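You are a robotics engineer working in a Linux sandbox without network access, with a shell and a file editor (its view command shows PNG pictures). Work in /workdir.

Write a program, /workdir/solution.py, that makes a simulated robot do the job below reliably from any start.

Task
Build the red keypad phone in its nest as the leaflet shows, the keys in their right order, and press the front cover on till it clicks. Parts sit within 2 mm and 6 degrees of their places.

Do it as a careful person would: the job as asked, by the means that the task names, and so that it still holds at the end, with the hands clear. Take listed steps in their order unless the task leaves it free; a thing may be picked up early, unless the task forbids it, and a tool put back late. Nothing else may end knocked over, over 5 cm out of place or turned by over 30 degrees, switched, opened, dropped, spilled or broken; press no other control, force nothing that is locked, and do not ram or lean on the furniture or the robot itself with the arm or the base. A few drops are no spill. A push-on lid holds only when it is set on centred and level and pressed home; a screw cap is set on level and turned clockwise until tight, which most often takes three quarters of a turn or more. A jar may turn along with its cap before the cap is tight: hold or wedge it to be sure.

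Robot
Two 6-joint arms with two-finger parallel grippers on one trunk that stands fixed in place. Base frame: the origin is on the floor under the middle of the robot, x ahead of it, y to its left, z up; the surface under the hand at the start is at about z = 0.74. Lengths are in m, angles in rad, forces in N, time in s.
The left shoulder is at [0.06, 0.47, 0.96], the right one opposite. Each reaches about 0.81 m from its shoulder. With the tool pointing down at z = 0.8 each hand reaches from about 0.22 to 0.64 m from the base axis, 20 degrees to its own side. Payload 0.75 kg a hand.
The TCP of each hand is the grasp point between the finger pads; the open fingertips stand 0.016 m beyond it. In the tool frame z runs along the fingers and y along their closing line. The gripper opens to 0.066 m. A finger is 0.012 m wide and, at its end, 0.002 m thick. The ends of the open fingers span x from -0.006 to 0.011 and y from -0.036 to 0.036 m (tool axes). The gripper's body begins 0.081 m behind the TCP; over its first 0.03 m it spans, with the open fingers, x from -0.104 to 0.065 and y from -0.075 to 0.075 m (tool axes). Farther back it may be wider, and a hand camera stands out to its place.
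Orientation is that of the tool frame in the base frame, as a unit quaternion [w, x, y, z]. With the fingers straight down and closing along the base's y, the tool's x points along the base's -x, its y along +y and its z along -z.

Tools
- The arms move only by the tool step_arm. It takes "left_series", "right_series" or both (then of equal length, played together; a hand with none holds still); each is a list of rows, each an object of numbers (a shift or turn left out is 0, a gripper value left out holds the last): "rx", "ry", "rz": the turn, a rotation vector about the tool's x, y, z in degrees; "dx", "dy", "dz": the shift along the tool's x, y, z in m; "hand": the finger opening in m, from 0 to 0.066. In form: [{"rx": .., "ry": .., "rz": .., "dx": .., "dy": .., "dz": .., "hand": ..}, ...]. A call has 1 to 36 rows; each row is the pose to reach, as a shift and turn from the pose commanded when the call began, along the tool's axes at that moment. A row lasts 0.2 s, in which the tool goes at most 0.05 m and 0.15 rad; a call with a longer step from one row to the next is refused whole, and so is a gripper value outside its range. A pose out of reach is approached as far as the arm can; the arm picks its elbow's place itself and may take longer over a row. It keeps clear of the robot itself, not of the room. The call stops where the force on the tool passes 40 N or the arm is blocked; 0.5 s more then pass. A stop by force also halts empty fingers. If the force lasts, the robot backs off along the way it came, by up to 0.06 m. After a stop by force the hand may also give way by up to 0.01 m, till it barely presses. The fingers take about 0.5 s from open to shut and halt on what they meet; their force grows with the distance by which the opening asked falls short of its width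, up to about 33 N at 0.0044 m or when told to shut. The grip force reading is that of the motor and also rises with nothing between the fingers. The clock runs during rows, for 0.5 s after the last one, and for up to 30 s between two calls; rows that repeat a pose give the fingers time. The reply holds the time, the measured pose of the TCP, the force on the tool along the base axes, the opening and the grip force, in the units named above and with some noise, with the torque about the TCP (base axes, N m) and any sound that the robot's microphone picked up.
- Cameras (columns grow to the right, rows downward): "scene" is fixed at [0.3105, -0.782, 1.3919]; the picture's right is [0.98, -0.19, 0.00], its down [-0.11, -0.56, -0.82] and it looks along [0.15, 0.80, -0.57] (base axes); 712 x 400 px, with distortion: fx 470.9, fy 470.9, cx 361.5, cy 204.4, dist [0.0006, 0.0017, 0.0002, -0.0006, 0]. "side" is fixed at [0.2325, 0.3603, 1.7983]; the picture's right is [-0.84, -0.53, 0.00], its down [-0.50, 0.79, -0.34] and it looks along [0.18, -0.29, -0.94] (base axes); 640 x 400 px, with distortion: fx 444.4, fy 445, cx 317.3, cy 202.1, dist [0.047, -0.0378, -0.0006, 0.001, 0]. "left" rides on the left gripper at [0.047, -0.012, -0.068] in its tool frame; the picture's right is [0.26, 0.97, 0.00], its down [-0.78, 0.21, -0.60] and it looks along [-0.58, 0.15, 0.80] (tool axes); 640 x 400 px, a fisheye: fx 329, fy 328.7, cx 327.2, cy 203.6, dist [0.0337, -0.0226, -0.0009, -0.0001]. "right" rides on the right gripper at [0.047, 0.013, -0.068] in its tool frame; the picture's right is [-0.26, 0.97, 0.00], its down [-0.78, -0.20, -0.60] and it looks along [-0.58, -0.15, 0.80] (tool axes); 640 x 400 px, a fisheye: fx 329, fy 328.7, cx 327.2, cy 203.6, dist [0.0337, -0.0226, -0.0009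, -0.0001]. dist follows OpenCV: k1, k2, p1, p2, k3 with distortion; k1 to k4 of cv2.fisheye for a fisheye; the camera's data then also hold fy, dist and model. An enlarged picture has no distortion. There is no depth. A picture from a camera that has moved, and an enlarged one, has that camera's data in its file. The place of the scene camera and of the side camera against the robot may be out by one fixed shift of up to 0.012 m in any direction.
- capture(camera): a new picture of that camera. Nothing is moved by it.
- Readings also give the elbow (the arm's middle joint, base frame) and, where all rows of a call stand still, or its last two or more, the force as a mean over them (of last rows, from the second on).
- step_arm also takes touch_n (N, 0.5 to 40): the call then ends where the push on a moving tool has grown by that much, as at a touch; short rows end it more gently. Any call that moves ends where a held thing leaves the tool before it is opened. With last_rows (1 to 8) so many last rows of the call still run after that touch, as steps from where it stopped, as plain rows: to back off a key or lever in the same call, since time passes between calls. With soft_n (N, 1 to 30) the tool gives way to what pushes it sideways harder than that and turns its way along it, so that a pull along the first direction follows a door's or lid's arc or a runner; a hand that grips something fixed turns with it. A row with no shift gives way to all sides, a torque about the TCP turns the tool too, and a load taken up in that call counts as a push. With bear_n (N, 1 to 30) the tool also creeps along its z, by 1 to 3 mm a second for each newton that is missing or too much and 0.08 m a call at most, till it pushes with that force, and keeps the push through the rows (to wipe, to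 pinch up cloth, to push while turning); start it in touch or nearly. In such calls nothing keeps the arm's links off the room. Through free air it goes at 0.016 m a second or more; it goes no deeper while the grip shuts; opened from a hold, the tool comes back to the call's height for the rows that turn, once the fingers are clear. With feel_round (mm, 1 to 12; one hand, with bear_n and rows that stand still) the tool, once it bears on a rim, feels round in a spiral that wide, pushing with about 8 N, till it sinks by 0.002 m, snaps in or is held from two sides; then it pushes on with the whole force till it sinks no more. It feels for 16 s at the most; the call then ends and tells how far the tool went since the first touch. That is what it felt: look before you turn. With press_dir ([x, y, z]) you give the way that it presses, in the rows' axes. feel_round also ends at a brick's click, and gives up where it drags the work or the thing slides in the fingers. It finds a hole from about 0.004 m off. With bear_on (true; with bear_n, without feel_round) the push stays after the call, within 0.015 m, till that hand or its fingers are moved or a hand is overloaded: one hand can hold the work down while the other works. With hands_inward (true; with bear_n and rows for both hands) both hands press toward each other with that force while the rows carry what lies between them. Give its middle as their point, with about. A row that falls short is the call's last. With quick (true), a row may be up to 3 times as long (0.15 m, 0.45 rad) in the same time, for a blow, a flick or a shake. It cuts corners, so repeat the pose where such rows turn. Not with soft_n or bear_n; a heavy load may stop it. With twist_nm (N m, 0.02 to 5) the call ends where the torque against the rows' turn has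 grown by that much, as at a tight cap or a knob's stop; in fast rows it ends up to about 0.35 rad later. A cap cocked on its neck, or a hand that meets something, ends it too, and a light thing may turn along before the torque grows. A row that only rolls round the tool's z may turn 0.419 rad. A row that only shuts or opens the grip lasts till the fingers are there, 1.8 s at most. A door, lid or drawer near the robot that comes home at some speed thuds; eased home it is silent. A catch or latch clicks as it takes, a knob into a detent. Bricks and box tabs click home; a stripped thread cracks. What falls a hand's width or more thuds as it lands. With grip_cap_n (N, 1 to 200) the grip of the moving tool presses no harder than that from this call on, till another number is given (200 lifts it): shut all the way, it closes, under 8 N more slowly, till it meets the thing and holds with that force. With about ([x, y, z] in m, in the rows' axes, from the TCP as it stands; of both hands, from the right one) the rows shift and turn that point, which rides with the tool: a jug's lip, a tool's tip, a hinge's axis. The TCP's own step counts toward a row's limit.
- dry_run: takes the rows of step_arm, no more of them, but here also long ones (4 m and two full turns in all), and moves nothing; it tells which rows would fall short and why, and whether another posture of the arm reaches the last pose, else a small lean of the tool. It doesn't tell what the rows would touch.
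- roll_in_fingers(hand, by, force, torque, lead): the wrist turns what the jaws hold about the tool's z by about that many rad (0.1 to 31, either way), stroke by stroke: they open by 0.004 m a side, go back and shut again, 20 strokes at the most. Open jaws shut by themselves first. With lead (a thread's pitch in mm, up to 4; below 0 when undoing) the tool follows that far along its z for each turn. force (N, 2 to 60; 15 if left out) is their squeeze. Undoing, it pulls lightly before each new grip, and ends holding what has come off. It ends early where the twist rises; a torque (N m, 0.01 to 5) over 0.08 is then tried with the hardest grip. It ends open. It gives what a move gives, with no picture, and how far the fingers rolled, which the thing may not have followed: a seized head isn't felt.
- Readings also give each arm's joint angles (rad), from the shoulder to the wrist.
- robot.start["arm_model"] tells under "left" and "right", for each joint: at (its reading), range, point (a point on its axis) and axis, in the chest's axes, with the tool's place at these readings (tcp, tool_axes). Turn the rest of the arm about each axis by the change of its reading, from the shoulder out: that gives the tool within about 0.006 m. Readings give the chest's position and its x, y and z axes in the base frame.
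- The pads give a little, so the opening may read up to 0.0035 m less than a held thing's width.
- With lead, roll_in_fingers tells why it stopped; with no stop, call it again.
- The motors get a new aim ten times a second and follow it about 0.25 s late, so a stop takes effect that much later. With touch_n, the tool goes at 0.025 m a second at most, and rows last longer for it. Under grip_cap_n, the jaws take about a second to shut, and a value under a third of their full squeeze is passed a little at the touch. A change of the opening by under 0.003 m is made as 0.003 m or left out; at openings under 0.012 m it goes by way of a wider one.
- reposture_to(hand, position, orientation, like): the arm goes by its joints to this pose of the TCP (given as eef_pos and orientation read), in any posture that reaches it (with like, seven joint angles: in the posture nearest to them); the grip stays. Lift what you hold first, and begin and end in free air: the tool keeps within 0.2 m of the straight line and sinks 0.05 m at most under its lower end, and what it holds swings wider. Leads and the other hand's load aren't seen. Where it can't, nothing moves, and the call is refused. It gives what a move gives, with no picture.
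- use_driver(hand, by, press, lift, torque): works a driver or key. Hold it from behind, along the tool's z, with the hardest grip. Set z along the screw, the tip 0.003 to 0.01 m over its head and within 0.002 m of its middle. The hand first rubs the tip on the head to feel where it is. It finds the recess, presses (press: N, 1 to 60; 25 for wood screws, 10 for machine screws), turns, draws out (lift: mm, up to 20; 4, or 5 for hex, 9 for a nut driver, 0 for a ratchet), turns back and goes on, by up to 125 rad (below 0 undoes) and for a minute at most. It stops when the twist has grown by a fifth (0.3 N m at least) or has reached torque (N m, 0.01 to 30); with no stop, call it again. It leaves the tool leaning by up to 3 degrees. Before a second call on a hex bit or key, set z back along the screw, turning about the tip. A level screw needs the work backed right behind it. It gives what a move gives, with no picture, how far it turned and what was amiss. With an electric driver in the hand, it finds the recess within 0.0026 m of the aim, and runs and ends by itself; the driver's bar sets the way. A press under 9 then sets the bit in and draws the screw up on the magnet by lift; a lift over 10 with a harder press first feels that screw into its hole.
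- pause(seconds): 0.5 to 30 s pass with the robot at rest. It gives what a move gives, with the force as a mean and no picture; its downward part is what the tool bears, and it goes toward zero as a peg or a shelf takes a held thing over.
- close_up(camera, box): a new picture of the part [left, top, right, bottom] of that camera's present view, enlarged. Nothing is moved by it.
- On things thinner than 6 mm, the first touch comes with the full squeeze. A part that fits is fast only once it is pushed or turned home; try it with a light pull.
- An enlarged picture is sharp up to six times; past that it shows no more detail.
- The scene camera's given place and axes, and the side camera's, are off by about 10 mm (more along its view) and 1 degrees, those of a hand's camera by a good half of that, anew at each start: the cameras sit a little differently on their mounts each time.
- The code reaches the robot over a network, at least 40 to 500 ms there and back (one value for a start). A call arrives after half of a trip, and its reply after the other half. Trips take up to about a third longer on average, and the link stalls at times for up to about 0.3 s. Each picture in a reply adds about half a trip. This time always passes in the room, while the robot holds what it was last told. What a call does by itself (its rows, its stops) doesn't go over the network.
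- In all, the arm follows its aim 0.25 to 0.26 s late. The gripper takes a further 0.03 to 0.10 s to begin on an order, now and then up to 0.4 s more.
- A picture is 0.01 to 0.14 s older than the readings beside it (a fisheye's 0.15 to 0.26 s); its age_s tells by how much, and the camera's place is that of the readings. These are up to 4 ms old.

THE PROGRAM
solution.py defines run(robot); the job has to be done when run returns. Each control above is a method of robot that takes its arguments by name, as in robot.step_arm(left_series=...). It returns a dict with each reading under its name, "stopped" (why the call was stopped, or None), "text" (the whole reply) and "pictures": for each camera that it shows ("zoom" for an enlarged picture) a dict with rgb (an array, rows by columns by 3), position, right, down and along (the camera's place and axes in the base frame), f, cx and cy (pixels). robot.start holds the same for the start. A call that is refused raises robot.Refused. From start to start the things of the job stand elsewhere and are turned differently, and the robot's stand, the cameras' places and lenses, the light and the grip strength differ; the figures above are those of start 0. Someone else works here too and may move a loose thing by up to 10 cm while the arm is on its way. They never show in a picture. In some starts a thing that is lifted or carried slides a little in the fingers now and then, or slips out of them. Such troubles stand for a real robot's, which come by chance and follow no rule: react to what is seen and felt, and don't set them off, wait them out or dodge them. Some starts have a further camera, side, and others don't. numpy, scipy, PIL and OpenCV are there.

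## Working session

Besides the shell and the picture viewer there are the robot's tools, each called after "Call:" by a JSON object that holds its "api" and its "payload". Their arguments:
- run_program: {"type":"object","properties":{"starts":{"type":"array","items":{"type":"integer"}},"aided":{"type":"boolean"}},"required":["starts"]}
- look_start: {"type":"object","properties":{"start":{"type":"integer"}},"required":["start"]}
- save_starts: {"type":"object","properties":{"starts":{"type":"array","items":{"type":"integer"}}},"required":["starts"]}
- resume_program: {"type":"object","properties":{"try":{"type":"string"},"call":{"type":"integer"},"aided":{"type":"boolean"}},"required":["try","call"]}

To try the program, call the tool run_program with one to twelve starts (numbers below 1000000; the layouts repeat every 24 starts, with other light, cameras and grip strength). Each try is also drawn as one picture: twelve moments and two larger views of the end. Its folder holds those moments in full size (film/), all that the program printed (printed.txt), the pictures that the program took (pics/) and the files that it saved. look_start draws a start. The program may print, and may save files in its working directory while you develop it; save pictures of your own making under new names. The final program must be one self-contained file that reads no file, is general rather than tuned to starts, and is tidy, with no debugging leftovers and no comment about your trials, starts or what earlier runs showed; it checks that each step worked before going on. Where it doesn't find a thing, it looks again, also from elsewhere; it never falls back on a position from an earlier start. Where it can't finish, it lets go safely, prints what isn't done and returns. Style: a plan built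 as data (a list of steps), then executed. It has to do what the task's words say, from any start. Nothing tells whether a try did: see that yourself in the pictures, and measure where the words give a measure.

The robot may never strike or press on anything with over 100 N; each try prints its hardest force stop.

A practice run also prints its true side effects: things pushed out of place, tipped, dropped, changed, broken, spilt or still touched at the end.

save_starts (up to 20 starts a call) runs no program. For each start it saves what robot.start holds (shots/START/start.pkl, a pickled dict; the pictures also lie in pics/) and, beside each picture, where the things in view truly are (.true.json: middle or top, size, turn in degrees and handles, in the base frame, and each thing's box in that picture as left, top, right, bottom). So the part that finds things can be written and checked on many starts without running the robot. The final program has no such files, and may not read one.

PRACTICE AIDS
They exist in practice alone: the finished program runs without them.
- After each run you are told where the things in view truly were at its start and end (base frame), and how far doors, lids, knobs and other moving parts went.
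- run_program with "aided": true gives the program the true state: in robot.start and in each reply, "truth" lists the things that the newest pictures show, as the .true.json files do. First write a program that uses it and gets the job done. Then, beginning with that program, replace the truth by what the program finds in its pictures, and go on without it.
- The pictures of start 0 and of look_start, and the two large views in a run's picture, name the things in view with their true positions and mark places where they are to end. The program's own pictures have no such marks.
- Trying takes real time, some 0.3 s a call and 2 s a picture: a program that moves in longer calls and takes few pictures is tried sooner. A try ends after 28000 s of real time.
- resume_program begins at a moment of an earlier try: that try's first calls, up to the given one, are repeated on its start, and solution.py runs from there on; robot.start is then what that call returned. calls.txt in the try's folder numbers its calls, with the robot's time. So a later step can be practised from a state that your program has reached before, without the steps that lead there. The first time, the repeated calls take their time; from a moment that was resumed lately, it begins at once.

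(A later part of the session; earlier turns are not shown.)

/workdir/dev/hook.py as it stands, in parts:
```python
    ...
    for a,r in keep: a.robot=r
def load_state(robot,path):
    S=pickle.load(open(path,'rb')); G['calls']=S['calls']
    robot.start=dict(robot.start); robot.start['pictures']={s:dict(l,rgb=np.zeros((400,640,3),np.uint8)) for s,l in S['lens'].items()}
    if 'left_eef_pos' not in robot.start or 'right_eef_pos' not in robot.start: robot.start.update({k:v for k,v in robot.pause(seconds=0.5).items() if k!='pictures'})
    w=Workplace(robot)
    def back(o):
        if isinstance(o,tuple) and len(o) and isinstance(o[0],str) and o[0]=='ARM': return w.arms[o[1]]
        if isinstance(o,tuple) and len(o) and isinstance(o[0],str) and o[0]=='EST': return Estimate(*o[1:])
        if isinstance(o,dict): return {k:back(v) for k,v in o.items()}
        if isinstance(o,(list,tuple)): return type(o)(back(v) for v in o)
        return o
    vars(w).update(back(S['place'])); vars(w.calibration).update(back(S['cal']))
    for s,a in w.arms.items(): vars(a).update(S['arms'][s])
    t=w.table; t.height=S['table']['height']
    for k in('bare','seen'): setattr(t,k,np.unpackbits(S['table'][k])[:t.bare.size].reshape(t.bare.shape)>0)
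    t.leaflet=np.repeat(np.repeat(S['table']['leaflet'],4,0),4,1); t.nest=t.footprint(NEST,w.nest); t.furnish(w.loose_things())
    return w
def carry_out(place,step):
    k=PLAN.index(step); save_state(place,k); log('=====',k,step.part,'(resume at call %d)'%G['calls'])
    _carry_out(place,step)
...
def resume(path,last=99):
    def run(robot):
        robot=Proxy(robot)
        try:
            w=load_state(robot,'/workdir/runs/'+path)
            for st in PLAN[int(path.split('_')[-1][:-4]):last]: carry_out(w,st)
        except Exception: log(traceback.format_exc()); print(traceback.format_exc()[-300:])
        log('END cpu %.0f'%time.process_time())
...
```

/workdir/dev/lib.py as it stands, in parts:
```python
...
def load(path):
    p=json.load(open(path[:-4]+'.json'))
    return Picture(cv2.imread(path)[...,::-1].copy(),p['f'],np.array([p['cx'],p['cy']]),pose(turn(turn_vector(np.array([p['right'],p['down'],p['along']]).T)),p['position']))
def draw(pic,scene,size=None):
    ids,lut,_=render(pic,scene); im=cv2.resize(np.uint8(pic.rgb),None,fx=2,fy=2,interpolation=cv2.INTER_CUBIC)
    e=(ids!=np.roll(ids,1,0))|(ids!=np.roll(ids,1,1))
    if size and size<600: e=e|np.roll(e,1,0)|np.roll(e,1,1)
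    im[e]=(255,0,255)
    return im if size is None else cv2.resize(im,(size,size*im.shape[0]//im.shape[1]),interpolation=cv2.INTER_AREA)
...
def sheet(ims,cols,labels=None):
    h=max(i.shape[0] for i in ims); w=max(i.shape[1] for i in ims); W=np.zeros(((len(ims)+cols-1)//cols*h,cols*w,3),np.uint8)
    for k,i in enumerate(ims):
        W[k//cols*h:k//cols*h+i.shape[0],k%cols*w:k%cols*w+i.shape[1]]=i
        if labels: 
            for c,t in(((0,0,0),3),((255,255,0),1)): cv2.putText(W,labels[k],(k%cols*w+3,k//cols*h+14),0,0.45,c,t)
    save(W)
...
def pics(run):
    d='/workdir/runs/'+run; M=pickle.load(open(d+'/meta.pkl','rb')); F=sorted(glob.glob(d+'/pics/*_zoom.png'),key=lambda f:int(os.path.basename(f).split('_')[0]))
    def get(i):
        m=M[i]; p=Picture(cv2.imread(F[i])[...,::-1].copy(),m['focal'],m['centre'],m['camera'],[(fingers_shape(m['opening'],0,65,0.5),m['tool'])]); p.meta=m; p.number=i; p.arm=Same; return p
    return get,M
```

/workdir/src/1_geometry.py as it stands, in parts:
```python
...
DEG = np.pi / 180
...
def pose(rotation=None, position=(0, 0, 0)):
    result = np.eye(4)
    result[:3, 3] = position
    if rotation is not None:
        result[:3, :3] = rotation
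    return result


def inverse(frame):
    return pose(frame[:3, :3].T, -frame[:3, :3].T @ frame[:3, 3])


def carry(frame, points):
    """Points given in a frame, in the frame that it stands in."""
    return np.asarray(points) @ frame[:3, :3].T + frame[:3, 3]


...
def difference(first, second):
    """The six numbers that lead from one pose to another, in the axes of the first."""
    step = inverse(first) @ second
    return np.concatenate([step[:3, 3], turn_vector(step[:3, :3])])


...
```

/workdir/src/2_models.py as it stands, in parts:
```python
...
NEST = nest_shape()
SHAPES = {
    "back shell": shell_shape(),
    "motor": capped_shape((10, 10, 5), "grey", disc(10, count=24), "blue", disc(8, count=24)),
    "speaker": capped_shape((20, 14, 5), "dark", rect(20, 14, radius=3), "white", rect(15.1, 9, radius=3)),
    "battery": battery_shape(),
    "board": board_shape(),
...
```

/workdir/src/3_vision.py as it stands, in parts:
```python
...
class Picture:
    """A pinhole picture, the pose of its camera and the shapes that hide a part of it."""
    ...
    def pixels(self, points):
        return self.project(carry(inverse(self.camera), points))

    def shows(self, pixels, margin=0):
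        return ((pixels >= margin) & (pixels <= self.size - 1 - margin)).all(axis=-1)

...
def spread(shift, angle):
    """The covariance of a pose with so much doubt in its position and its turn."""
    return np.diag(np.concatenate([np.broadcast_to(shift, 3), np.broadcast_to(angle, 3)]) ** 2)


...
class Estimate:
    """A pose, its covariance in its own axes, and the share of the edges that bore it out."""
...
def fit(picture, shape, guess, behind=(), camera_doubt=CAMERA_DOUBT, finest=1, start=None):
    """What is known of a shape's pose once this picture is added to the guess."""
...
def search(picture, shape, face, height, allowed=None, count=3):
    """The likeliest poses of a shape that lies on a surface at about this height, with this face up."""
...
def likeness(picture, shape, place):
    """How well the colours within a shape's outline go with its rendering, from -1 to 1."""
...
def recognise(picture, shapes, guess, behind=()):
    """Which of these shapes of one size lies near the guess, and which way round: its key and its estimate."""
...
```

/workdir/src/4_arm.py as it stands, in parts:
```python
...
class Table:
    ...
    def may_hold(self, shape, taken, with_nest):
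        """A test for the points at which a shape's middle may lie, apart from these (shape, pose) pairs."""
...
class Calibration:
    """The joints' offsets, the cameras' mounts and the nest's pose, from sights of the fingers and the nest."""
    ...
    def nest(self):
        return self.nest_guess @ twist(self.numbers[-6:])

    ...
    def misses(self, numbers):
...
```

View /workdir/dev/v.png

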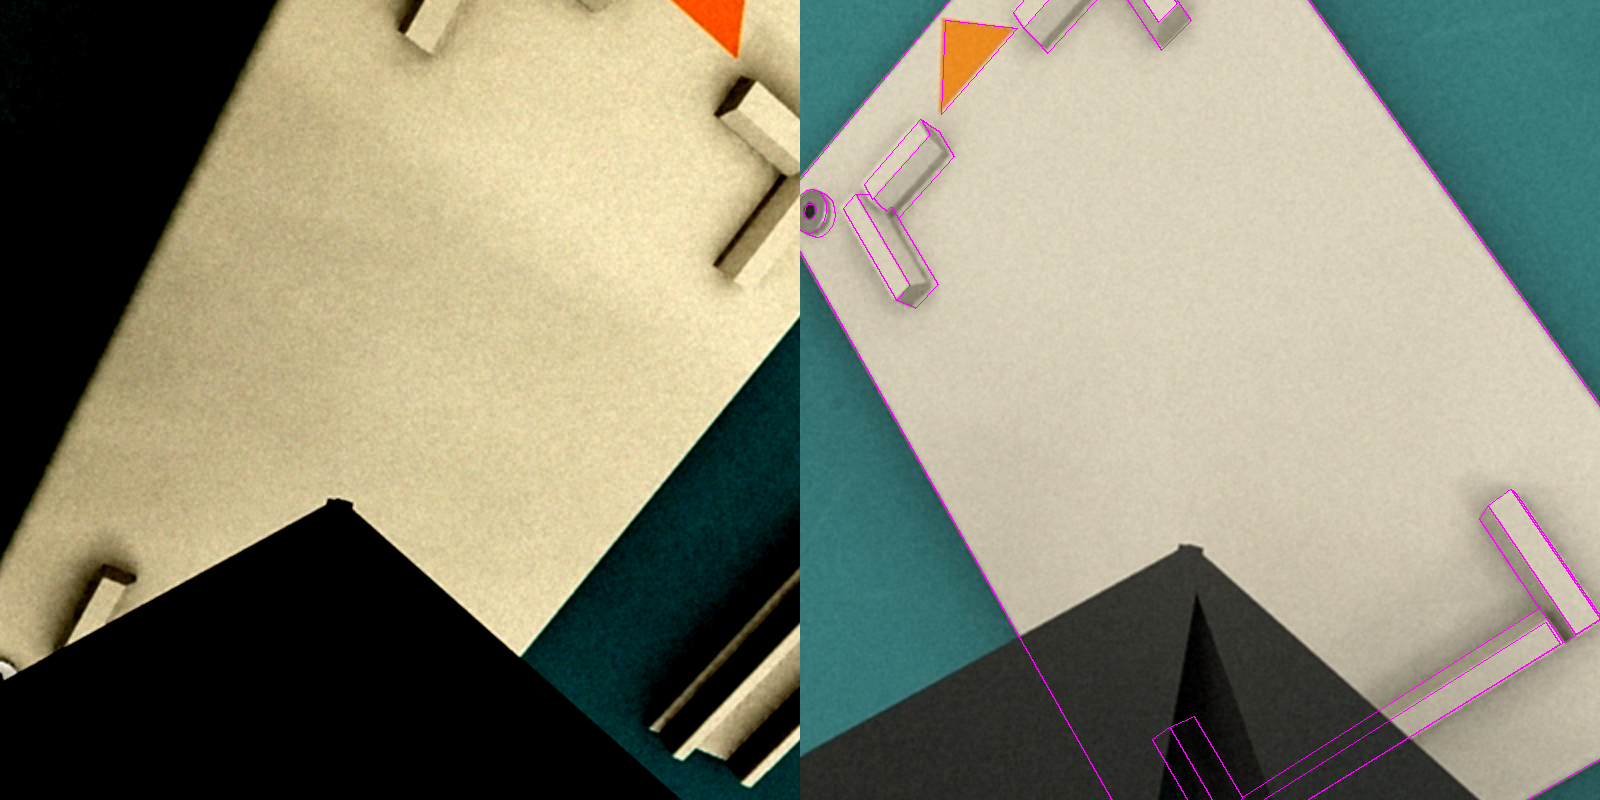

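```bash
cd /workdir/dev && export OMP_NUM_THREADS=1 OPENBLAS_NUM_THREADS=1 && cat > t.py <<'EOF'
from lib import *
for run in('018_start0','018_start1'):
  get,M=pics(run); S=pickle.load(open('../runs/%s/state_0.pkl'%run,'rb')); n=S['place']['nest']; sh=SHAPES['back shell']
  k=0
  for i,m in enumerate(M):
    t=[x for x in m['truth'] if x['name']=='red back shell']
    if i<50 or m['by']!='look' or not t or abs(t[0]['centre'][2]-.756)>.0006: continue
    p=get(i); h=list(p.hiding); s=fit(p,sh,Estimate(n@pose(None,[0,0,.01]),spread(.003,.03)),[(NEST,n)])
    p.hiding=[(sh,s.pose)]+h; e=fit(p,NEST,Estimate(n,spread(.003,.03)))
    ray=carry(inverse(n),p.camera[:3,3]); d=difference(e.pose,s.pose)
    print(i,'cam',ray*1e3,'rel',d[:3]*1e3,d[3:]/DEG,'nest',difference(n,e.pose)[:3]*1e3,'%.2f %.2f'%(s.score,e.score)); k+=1
    if k>5: break
EOF
python t.py; cat par.json | head -c 1500
```

```text
60 cam [-75.86  -2.22 159.04] rel [-0.73  0.25 10.52] [ 0.1  -0.09 -0.1 ] nest [0.05 0.06 0.14] 0.79 0.70
61 cam [ 37.22 -65.65 154.87] rel [-0.2   0.09  9.22] [ 1.32  1.19 -0.46] nest [-0.26 -0.11  0.64] 0.58 0.73
72 cam [-76.27  -3.81 156.52] rel [-0.79  0.11 10.45] [-0.02 -0.09  0.01] nest [-0.03  0.03  0.07] 0.80 0.69
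73 cam [ 34.84 -68.87 155.44] rel [-0.27  0.01  9.28] [ 1.14  1.23 -0.25] nest [-0.33 -0.12  0.28] 0.61 0.66
89 cam [-65.63  34.71 155.75] rel [-0.99  0.06 10.54] [-0.25 -0.23 -0.21] nest [ 0.18 -0.48  0.13] 0.78 0.65
90 cam [ 35.7  -69.45 168.32] rel [-0.27 -0.52  9.44] [ 1.01  0.94 -0.24] nest [-0.32 -0.23  0.24] 0.62 0.63
55 cam [-66.08  37.81 153.74] rel [-0.64  0.41 10.12] [-0.2  -0.69 -0.38] nest [ 0.09 -0.29  0.47] 0.78 0.67
56 cam [ 35.27 -66.06 155.47] rel [-0.24  0.05  8.54] [ 0.97  0.41 -0.3 ] nest [ 0.27 -0.06  0.69] 0.75 0.76
59 cam [-66.94  33.93 175.88] rel [-0.08  0.87  7.78] [-0.29 -1.94 -0.35] nest [-0.99 -0.86  2.97] 0.78 0.62
60 cam [ 35.4  -65.64 176.79] rel [-0.48  0.14  8.22] [1.34 0.63 0.06] nest [-0.01 -0.08  0.49] 0.79 0.75
61 cam [ 48.59 -50.91 251.78] rel [-0.48  0.09  8.34] [ 1.67 -0.16 -0.15] nest [0.04 0.14 0.65] 0.76 0.85
62 cam [-52.83 -51.07 247.12] rel [-0.69 -0.36 10.97] [-0.1  -0.75 -0.15] nest [ 0.42 -0.18 -0.25] 0.62 0.80
{"nest": {"L": 170.18716031061314, "H": 8.324836779128239, "sx": 42.28179867929664, "sy": 76.37857448882043, "sd": 8.00971124628938, "hd": 2.6946391159156455, "sz": 2.210862156880522, "ay0": 70.46098274031749, "ay1": 83.14285033554872, "aw": 9.870236446963109, "bh": 5.105819237732783, "bi": 28.04771342899561, "bo": 34.312503909122064, "bt": 30.62037522078995, "by": 46.705369339836544, "ci": 62.499349238368204, "co": 68.41805205147462, "ct": 64.89540002970809, "cx": 12.244225202233832}, "shell": {"L": 124.17466462607706, "H": 5.619539926559737, "r": 6.014664852304094, "wall": 1.6566150821585381, "fl": 1.1755507612798801, "tw": 6.90171085840845, "ty": 65.40132714711976, "gx": 5.997184377689609, "gy": 8.77145605644609, "gs": 1.9189739317178636, "gz": 4.595279898794556, "lx0": -17.873297754213684, "lx1": -3.1038668596078085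, "ly": 33.996015888021844, "lp": 3.510227941628121, "lw": 0.9673623945509394, "px": 17.988854128851685, "py": 53.97909284065787, "qx": 20.987973662932653, "qy": -56.10052913728629, "bd": 5.149659429281478, "bz": 7.051959779124656, "pd": 2.413029576651011, "pz": 9.88879786438851, "tip": 12.0, "by": -18.008715250516236, "bw": 34.64625840267867, "bl": 50.721687713572116, "ba": 5.898475188387307, "sx": -10.524885611471444, "sy": 33.935800453982374, "sw": 20.725887248965297, "sl": 14.684867540732371, "sa": 4.002363529522256, "mx": 14.445166316378925, "my": 33.91845236148195, "mw": 10.70846006422925, "ma": 3.9380344147015687, "t": 1.6068782221355096, "ch": 0.9488441
```

```bash
cd /workdir/dev && export OMP_NUM_THREADS=1 OPENBLAS_NUM_THREADS=1 && cat > t.py <<'EOF'
from lib import *
import collections
for run in('018_start0','018_start1'):
  get,M=pics(run)
  print(collections.Counter(str((x['centre'],x['tilt'],x['foot_top_z'])) for m in M for x in m['truth'] if x['name']=='red back shell' and m['by']=='look'))
get,M=pics('018_start1'); S=pickle.load(open('../runs/018_start1/state_0.pkl','rb')); n=S['place']['nest']; sh=SHAPES['back shell']
ims=[]
for i in (55,60):
    p=get(i); s=fit(p,sh,Estimate(n@pose(None,[0,0,.01]),spread(.003,.03)),[(NEST,n)]); p.hiding=()
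    a=draw(p,[(NEST,n),(sh,s.pose)]); b=draw(p,[])
    c=p.pixels(carry(n,[-.022,-.055,.01])).astype(int)*2; c=np.clip(c,200,1080)
    ims+=[cv2.resize(x[c[1]-200:c[1]+200,c[0]-200:c[0]+200],None,fx=1.5,fy=1.5) for x in(b,a)]
sheet(ims,2)
EOF
python t.py
```

```text
Counter({'([0.371, 0.086, 0.746], 0, [0.74, 0.752])': 36, '([0.537, 0.079, 0.758], 3, [0.75, 0.767])': 7, '([0.54, 0.078, 0.761], 0, [0.754, 0.767])': 7, '([0.383, 0.175, 0.746], 0, [0.74, 0.752])': 6, '([0.537, 0.078, 0.756], 0, [0.75, 0.762])': 6, '([0.537, 0.077, 0.756], 0, [0.75, 0.762])': 4, '([0.312, 0.02, 0.746], 0, [0.74, 0.752])': 2, '([0.337, 0.44, 0.746], 0, [0.74, 0.752])': 2})
Counter({'([0.552, 0.138, 0.746], 0, [0.74, 0.752])': 37, '([0.537, 0.028, 0.756], 0, [0.75, 0.762])': 15, '([0.537, 0.027, 0.756], 0, [0.75, 0.762])': 6, '([0.532, 0.027, 0.758], 2, [0.75, 0.767])': 2})
```

```bash
cd /workdir/dev && export OMP_NUM_THREADS=1 OPENBLAS_NUM_THREADS=1 && cat > t.py <<'EOF'
from lib import *
get,M=pics('018_start0'); S=pickle.load(open('../runs/018_start0/seen.pkl','rb')); sh=SHAPES['back shell']
ims=[]
for i,pt in ((51,[-.021,-.056,.008]),(50,[.021,-.056,.008]),(49,[.018,.054,.008]),(49,[-.018,.054,.008])):
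    p=get(i); q=[x[2] for x in S if x[0]==i][0]; p.hiding=()
    c=np.clip(p.pixels(carry(q,pt)).astype(int),45,595); print(carry(inverse(q),p.camera[:3,3])*1e3)
    big=Picture(cv2.resize(p.rgb[c[1]-45:c[1]+45,c[0]-45:c[0]+45],None,fx=2,fy=2,interpolation=cv2.INTER_CUBIC),p.focal*2,(p.centre-c+45+.5)*2-.5,p.camera)
    ims+=[draw(big,[])*1,draw(big,[(sh,q)])]
sheet(ims[::2]+ims[1::2],4)
EOF
python t.py
```

```text
[-10.93  33.45  92.65]
[ -9.24  33.78 122.75]
[-68.18 -27.44 155.94]
[-68.18 -27.44 155.94]
```

View /workdir/dev/v.png

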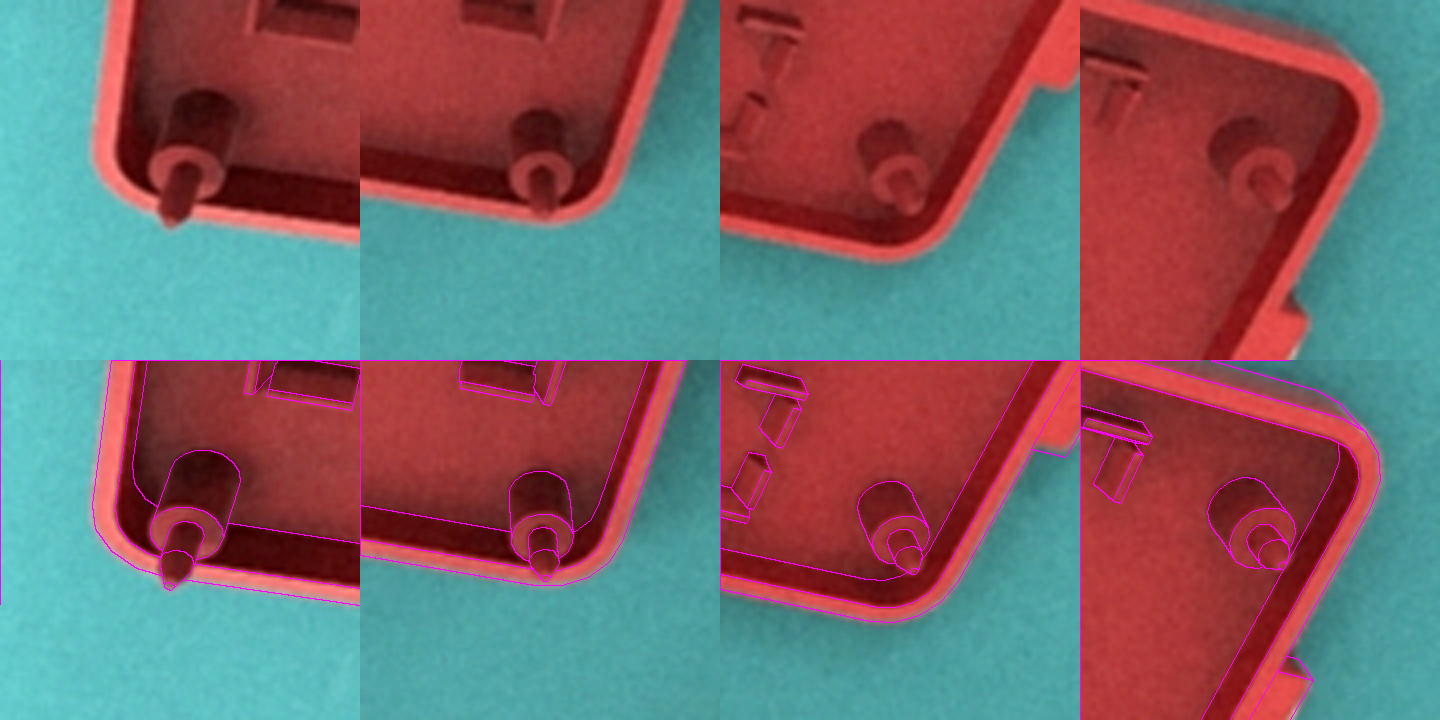

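```bash
cd /workdir/dev && export OMP_NUM_THREADS=1 OPENBLAS_NUM_THREADS=1 && cat g1.py; cat > g2.py <<'EOF'
from lib import *
class A:
    def __init__(s,side): s.side=side
runs=[]
for f in sorted(glob.glob('../runs/01[67]_*/cal.pkl')):
    C=pickle.load(open(f,'rb')); runs.append((f,C['sights'],C['guess']))
for f in sorted(glob.glob('../runs/018_*/state_0.pkl')):
    C=pickle.load(open(f,'rb'))['cal']; runs.append((f,[(a[1],*r) for a,*r in C['sights']],C['nest_guess']))
for f,S,g in runs:
    arms={s:A(s) for s in('right','left')}; c=Calibration(list(arms.values())); c.nest_guess=g
    def res(x):
        c.sights=[]
        for s,j,seen,w in S:
            if j is not None: seen=seen.copy(); top=carry(seen,[0,0,.008]); seen[:3,3]+=top*x[30]
            else: w=w*1e-3
            c.sights.append((arms[s],j,seen,w))
        return c.misses(x[:30])
    r=least_squares(res,np.zeros(31),x_scale=np.r_[c.doubt,.01],loss='soft_l1',f_scale=2.5,max_nfev=15); c.numbers=r.x[:30]
    print(f[8:20],'scale %.4f +- %.4f'%(r.x[30],np.sqrt(np.linalg.inv(r.jac.T@r.jac)[30,30])),'nest z %.1f'%(c.nest[2,3]*1e3),'dist',np.sort([np.linalg.norm(s[2][:3,3]) for s in S if s[1] is not None])[[0,8,-3,-1]])
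EOF
python g2.py
```

```text
from lib import *
runs=['017_start0','017_start5','017_start9','017_start10','017_start8','016_start12']
for r in runs:
    C=pickle.load(open('../runs/%s/cal.pkl'%r,'rb'))
    S=[s for s in C['sights'] if s[1] is not None]
    sides=['right','left']
    doubt=np.concatenate([OFFSET_DOUBT,MOUNT_DOUBT]*2+[NEST_DOUBT])
    def raw(n,s):
        k=12*sides.index(s[0]); mount=CAMERA_MOUNT[s[0]]@twist(n[k+6:k+12])
        return difference(s[2],inverse(mount)@inverse(tool_at(s[0],s[1]+n[k:k+6]))@C['guess']@twist(n[-6:]))
    S=[s for s in S if abs(raw(C['numbers'],s)[5])<0.5]
    f=lambda n:np.concatenate([n/doubt]+[s[3]@raw(n,s) for s in S])
    o=least_squares(f,C['numbers'],x_scale=doubt); n=o.x
    cov=np.linalg.inv(o.jac.T@o.jac)
    print(r,'nest',(C['guess']@twist(n[-6:]))[:3,3]*1e3,'rms',np.sqrt((f(n)[30:]**2).mean()).round(2),'mm',np.sqrt((np.array([raw(n,s) for s in S])**2).mean(0))/([MM]*3+[DEG]*3))
    for s in C['sights']:
        if s[1] is None:
            k=12*sides.index(s[0]); mount=CAMERA_MOUNT[s[0]]@twist(n[k+6:k+12]); G=mount@s[2]; d=difference(np.eye(4),G)
            print('   ',s[0],d[:3]*1e3,d[3:]/DEG,'tip',carry(G,TIP)*1e3,'off',n[k:k+6]/DEG,'sd',np.sqrt(np.diag(cov))[k+6:k+9]*1e3)Traceback (most recent call last):
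  File "/workdir/dev/g2.py", line 19, in <module>
    print(f[8:20],'scale %.4f +- %.4f'%(r.x[30],np.sqrt(np.linalg.inv(r.jac.T@r.jac)[30,30])),'nest z %.1f'%(c.nest[2,3]*1e3),'dist',np.sort([np.linalg.norm(s[2][:3,3]) for s in S if s[1] is not None])[[0,8,-3,-1]])
                                                        ~~~~~~~~~~~~~^^^^^^^^^^^^^^^
    ainv = _umath_linalg.inv(a, signature=signature)
    raise LinAlgError("Singular matrix")
numpy.linalg.LinAlgError: Singular matrix
```

```bash
cd /workdir/dev && export OMP_NUM_THREADS=1 OPENBLAS_NUM_THREADS=1 && sed -i "s/np.linalg.inv(r.jac.T@r.jac)/np.linalg.pinv(r.jac.T@r.jac)/; s/^for f,S,g in runs:/for f,S,g in runs:\n    if len(S)<16: continue/" g2.py && python g2.py
```

```text
016_start12/ scale -0.0021 +- 0.0015 nest z 738.8 dist [0.18 0.19 0.35 0.35]
017_start0/c scale -0.0005 +- 0.0025 nest z 742.1 dist [0.18 0.19 0.34 0.37]
017_start10/ scale -0.0055 +- 0.0016 nest z 740.8 dist [0.18 0.19 0.35 0.36]
017_start5/c scale -0.0102 +- 0.0015 nest z 739.6 dist [0.18 0.19 0.33 0.41]
017_start8/c scale 0.0001 +- 0.0020 nest z 742.0 dist [0.18 0.19 0.33 0.36]
017_start9/c scale 0.0000 +- 0.0026 nest z 741.1 dist [0.18 0.19 0.34 0.36]
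018_start0/s scale 0.0002 +- 0.0026 nest z 742.1 dist [0.18 0.19 0.34 0.37]
018_start1/s scale -0.0062 +- 0.0017 nest z 741.8 dist [0.18 0.19 0.34 0.37]
```

```bash
cd /workdir/dev && export OMP_NUM_THREADS=1 OPENBLAS_NUM_THREADS=1 && cat >> lib.py <<'EOF'
class FakeRobot:
    def __init__(s): s.start=pickle.load(open('/workdir/shots/0/start.pkl','rb'))
def state(path):
    src=open('/workdir/dev/hook.py').read(); g=dict(globals()); g['G']={}
    exec(src[src.index('def load_state'):src.index('def carry_out')],g); return g['load_state'](FakeRobot(),'/workdir/runs/'+path)
EOF
cat > t.py <<'EOF'
from lib import *
get,M=pics('018_start0'); w=state('018_start0/state_0.pkl'); sh=SHAPES['battery']; c=np.array([.567,.244,.746])
al=w.table.may_hold(sh,[],False); print(al(c[None]))
ims=[]
for i in range(22,43):
    p=get(i)
    if p.shows(p.pixels(c),0):
        g=search(p,sh,'top',w.table.height+.004,al,3); print(i,[('%.2f'%x.score,x.pose[:3,3]*1e3) for x in g])
        for x in g[:1]:
            n,e=recognise(p,{'battery':sh},x); print('  ',e.score,likeness(p,sh,e.pose),e.pose[:3,3]*1e3)
        ims.append(draw(p,[(sh,e.pose)] if g else [],400))
sheet(ims,4)
EOF
python t.py
```

```text
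[ True]
25 []
26 []
29 []
30 []
```

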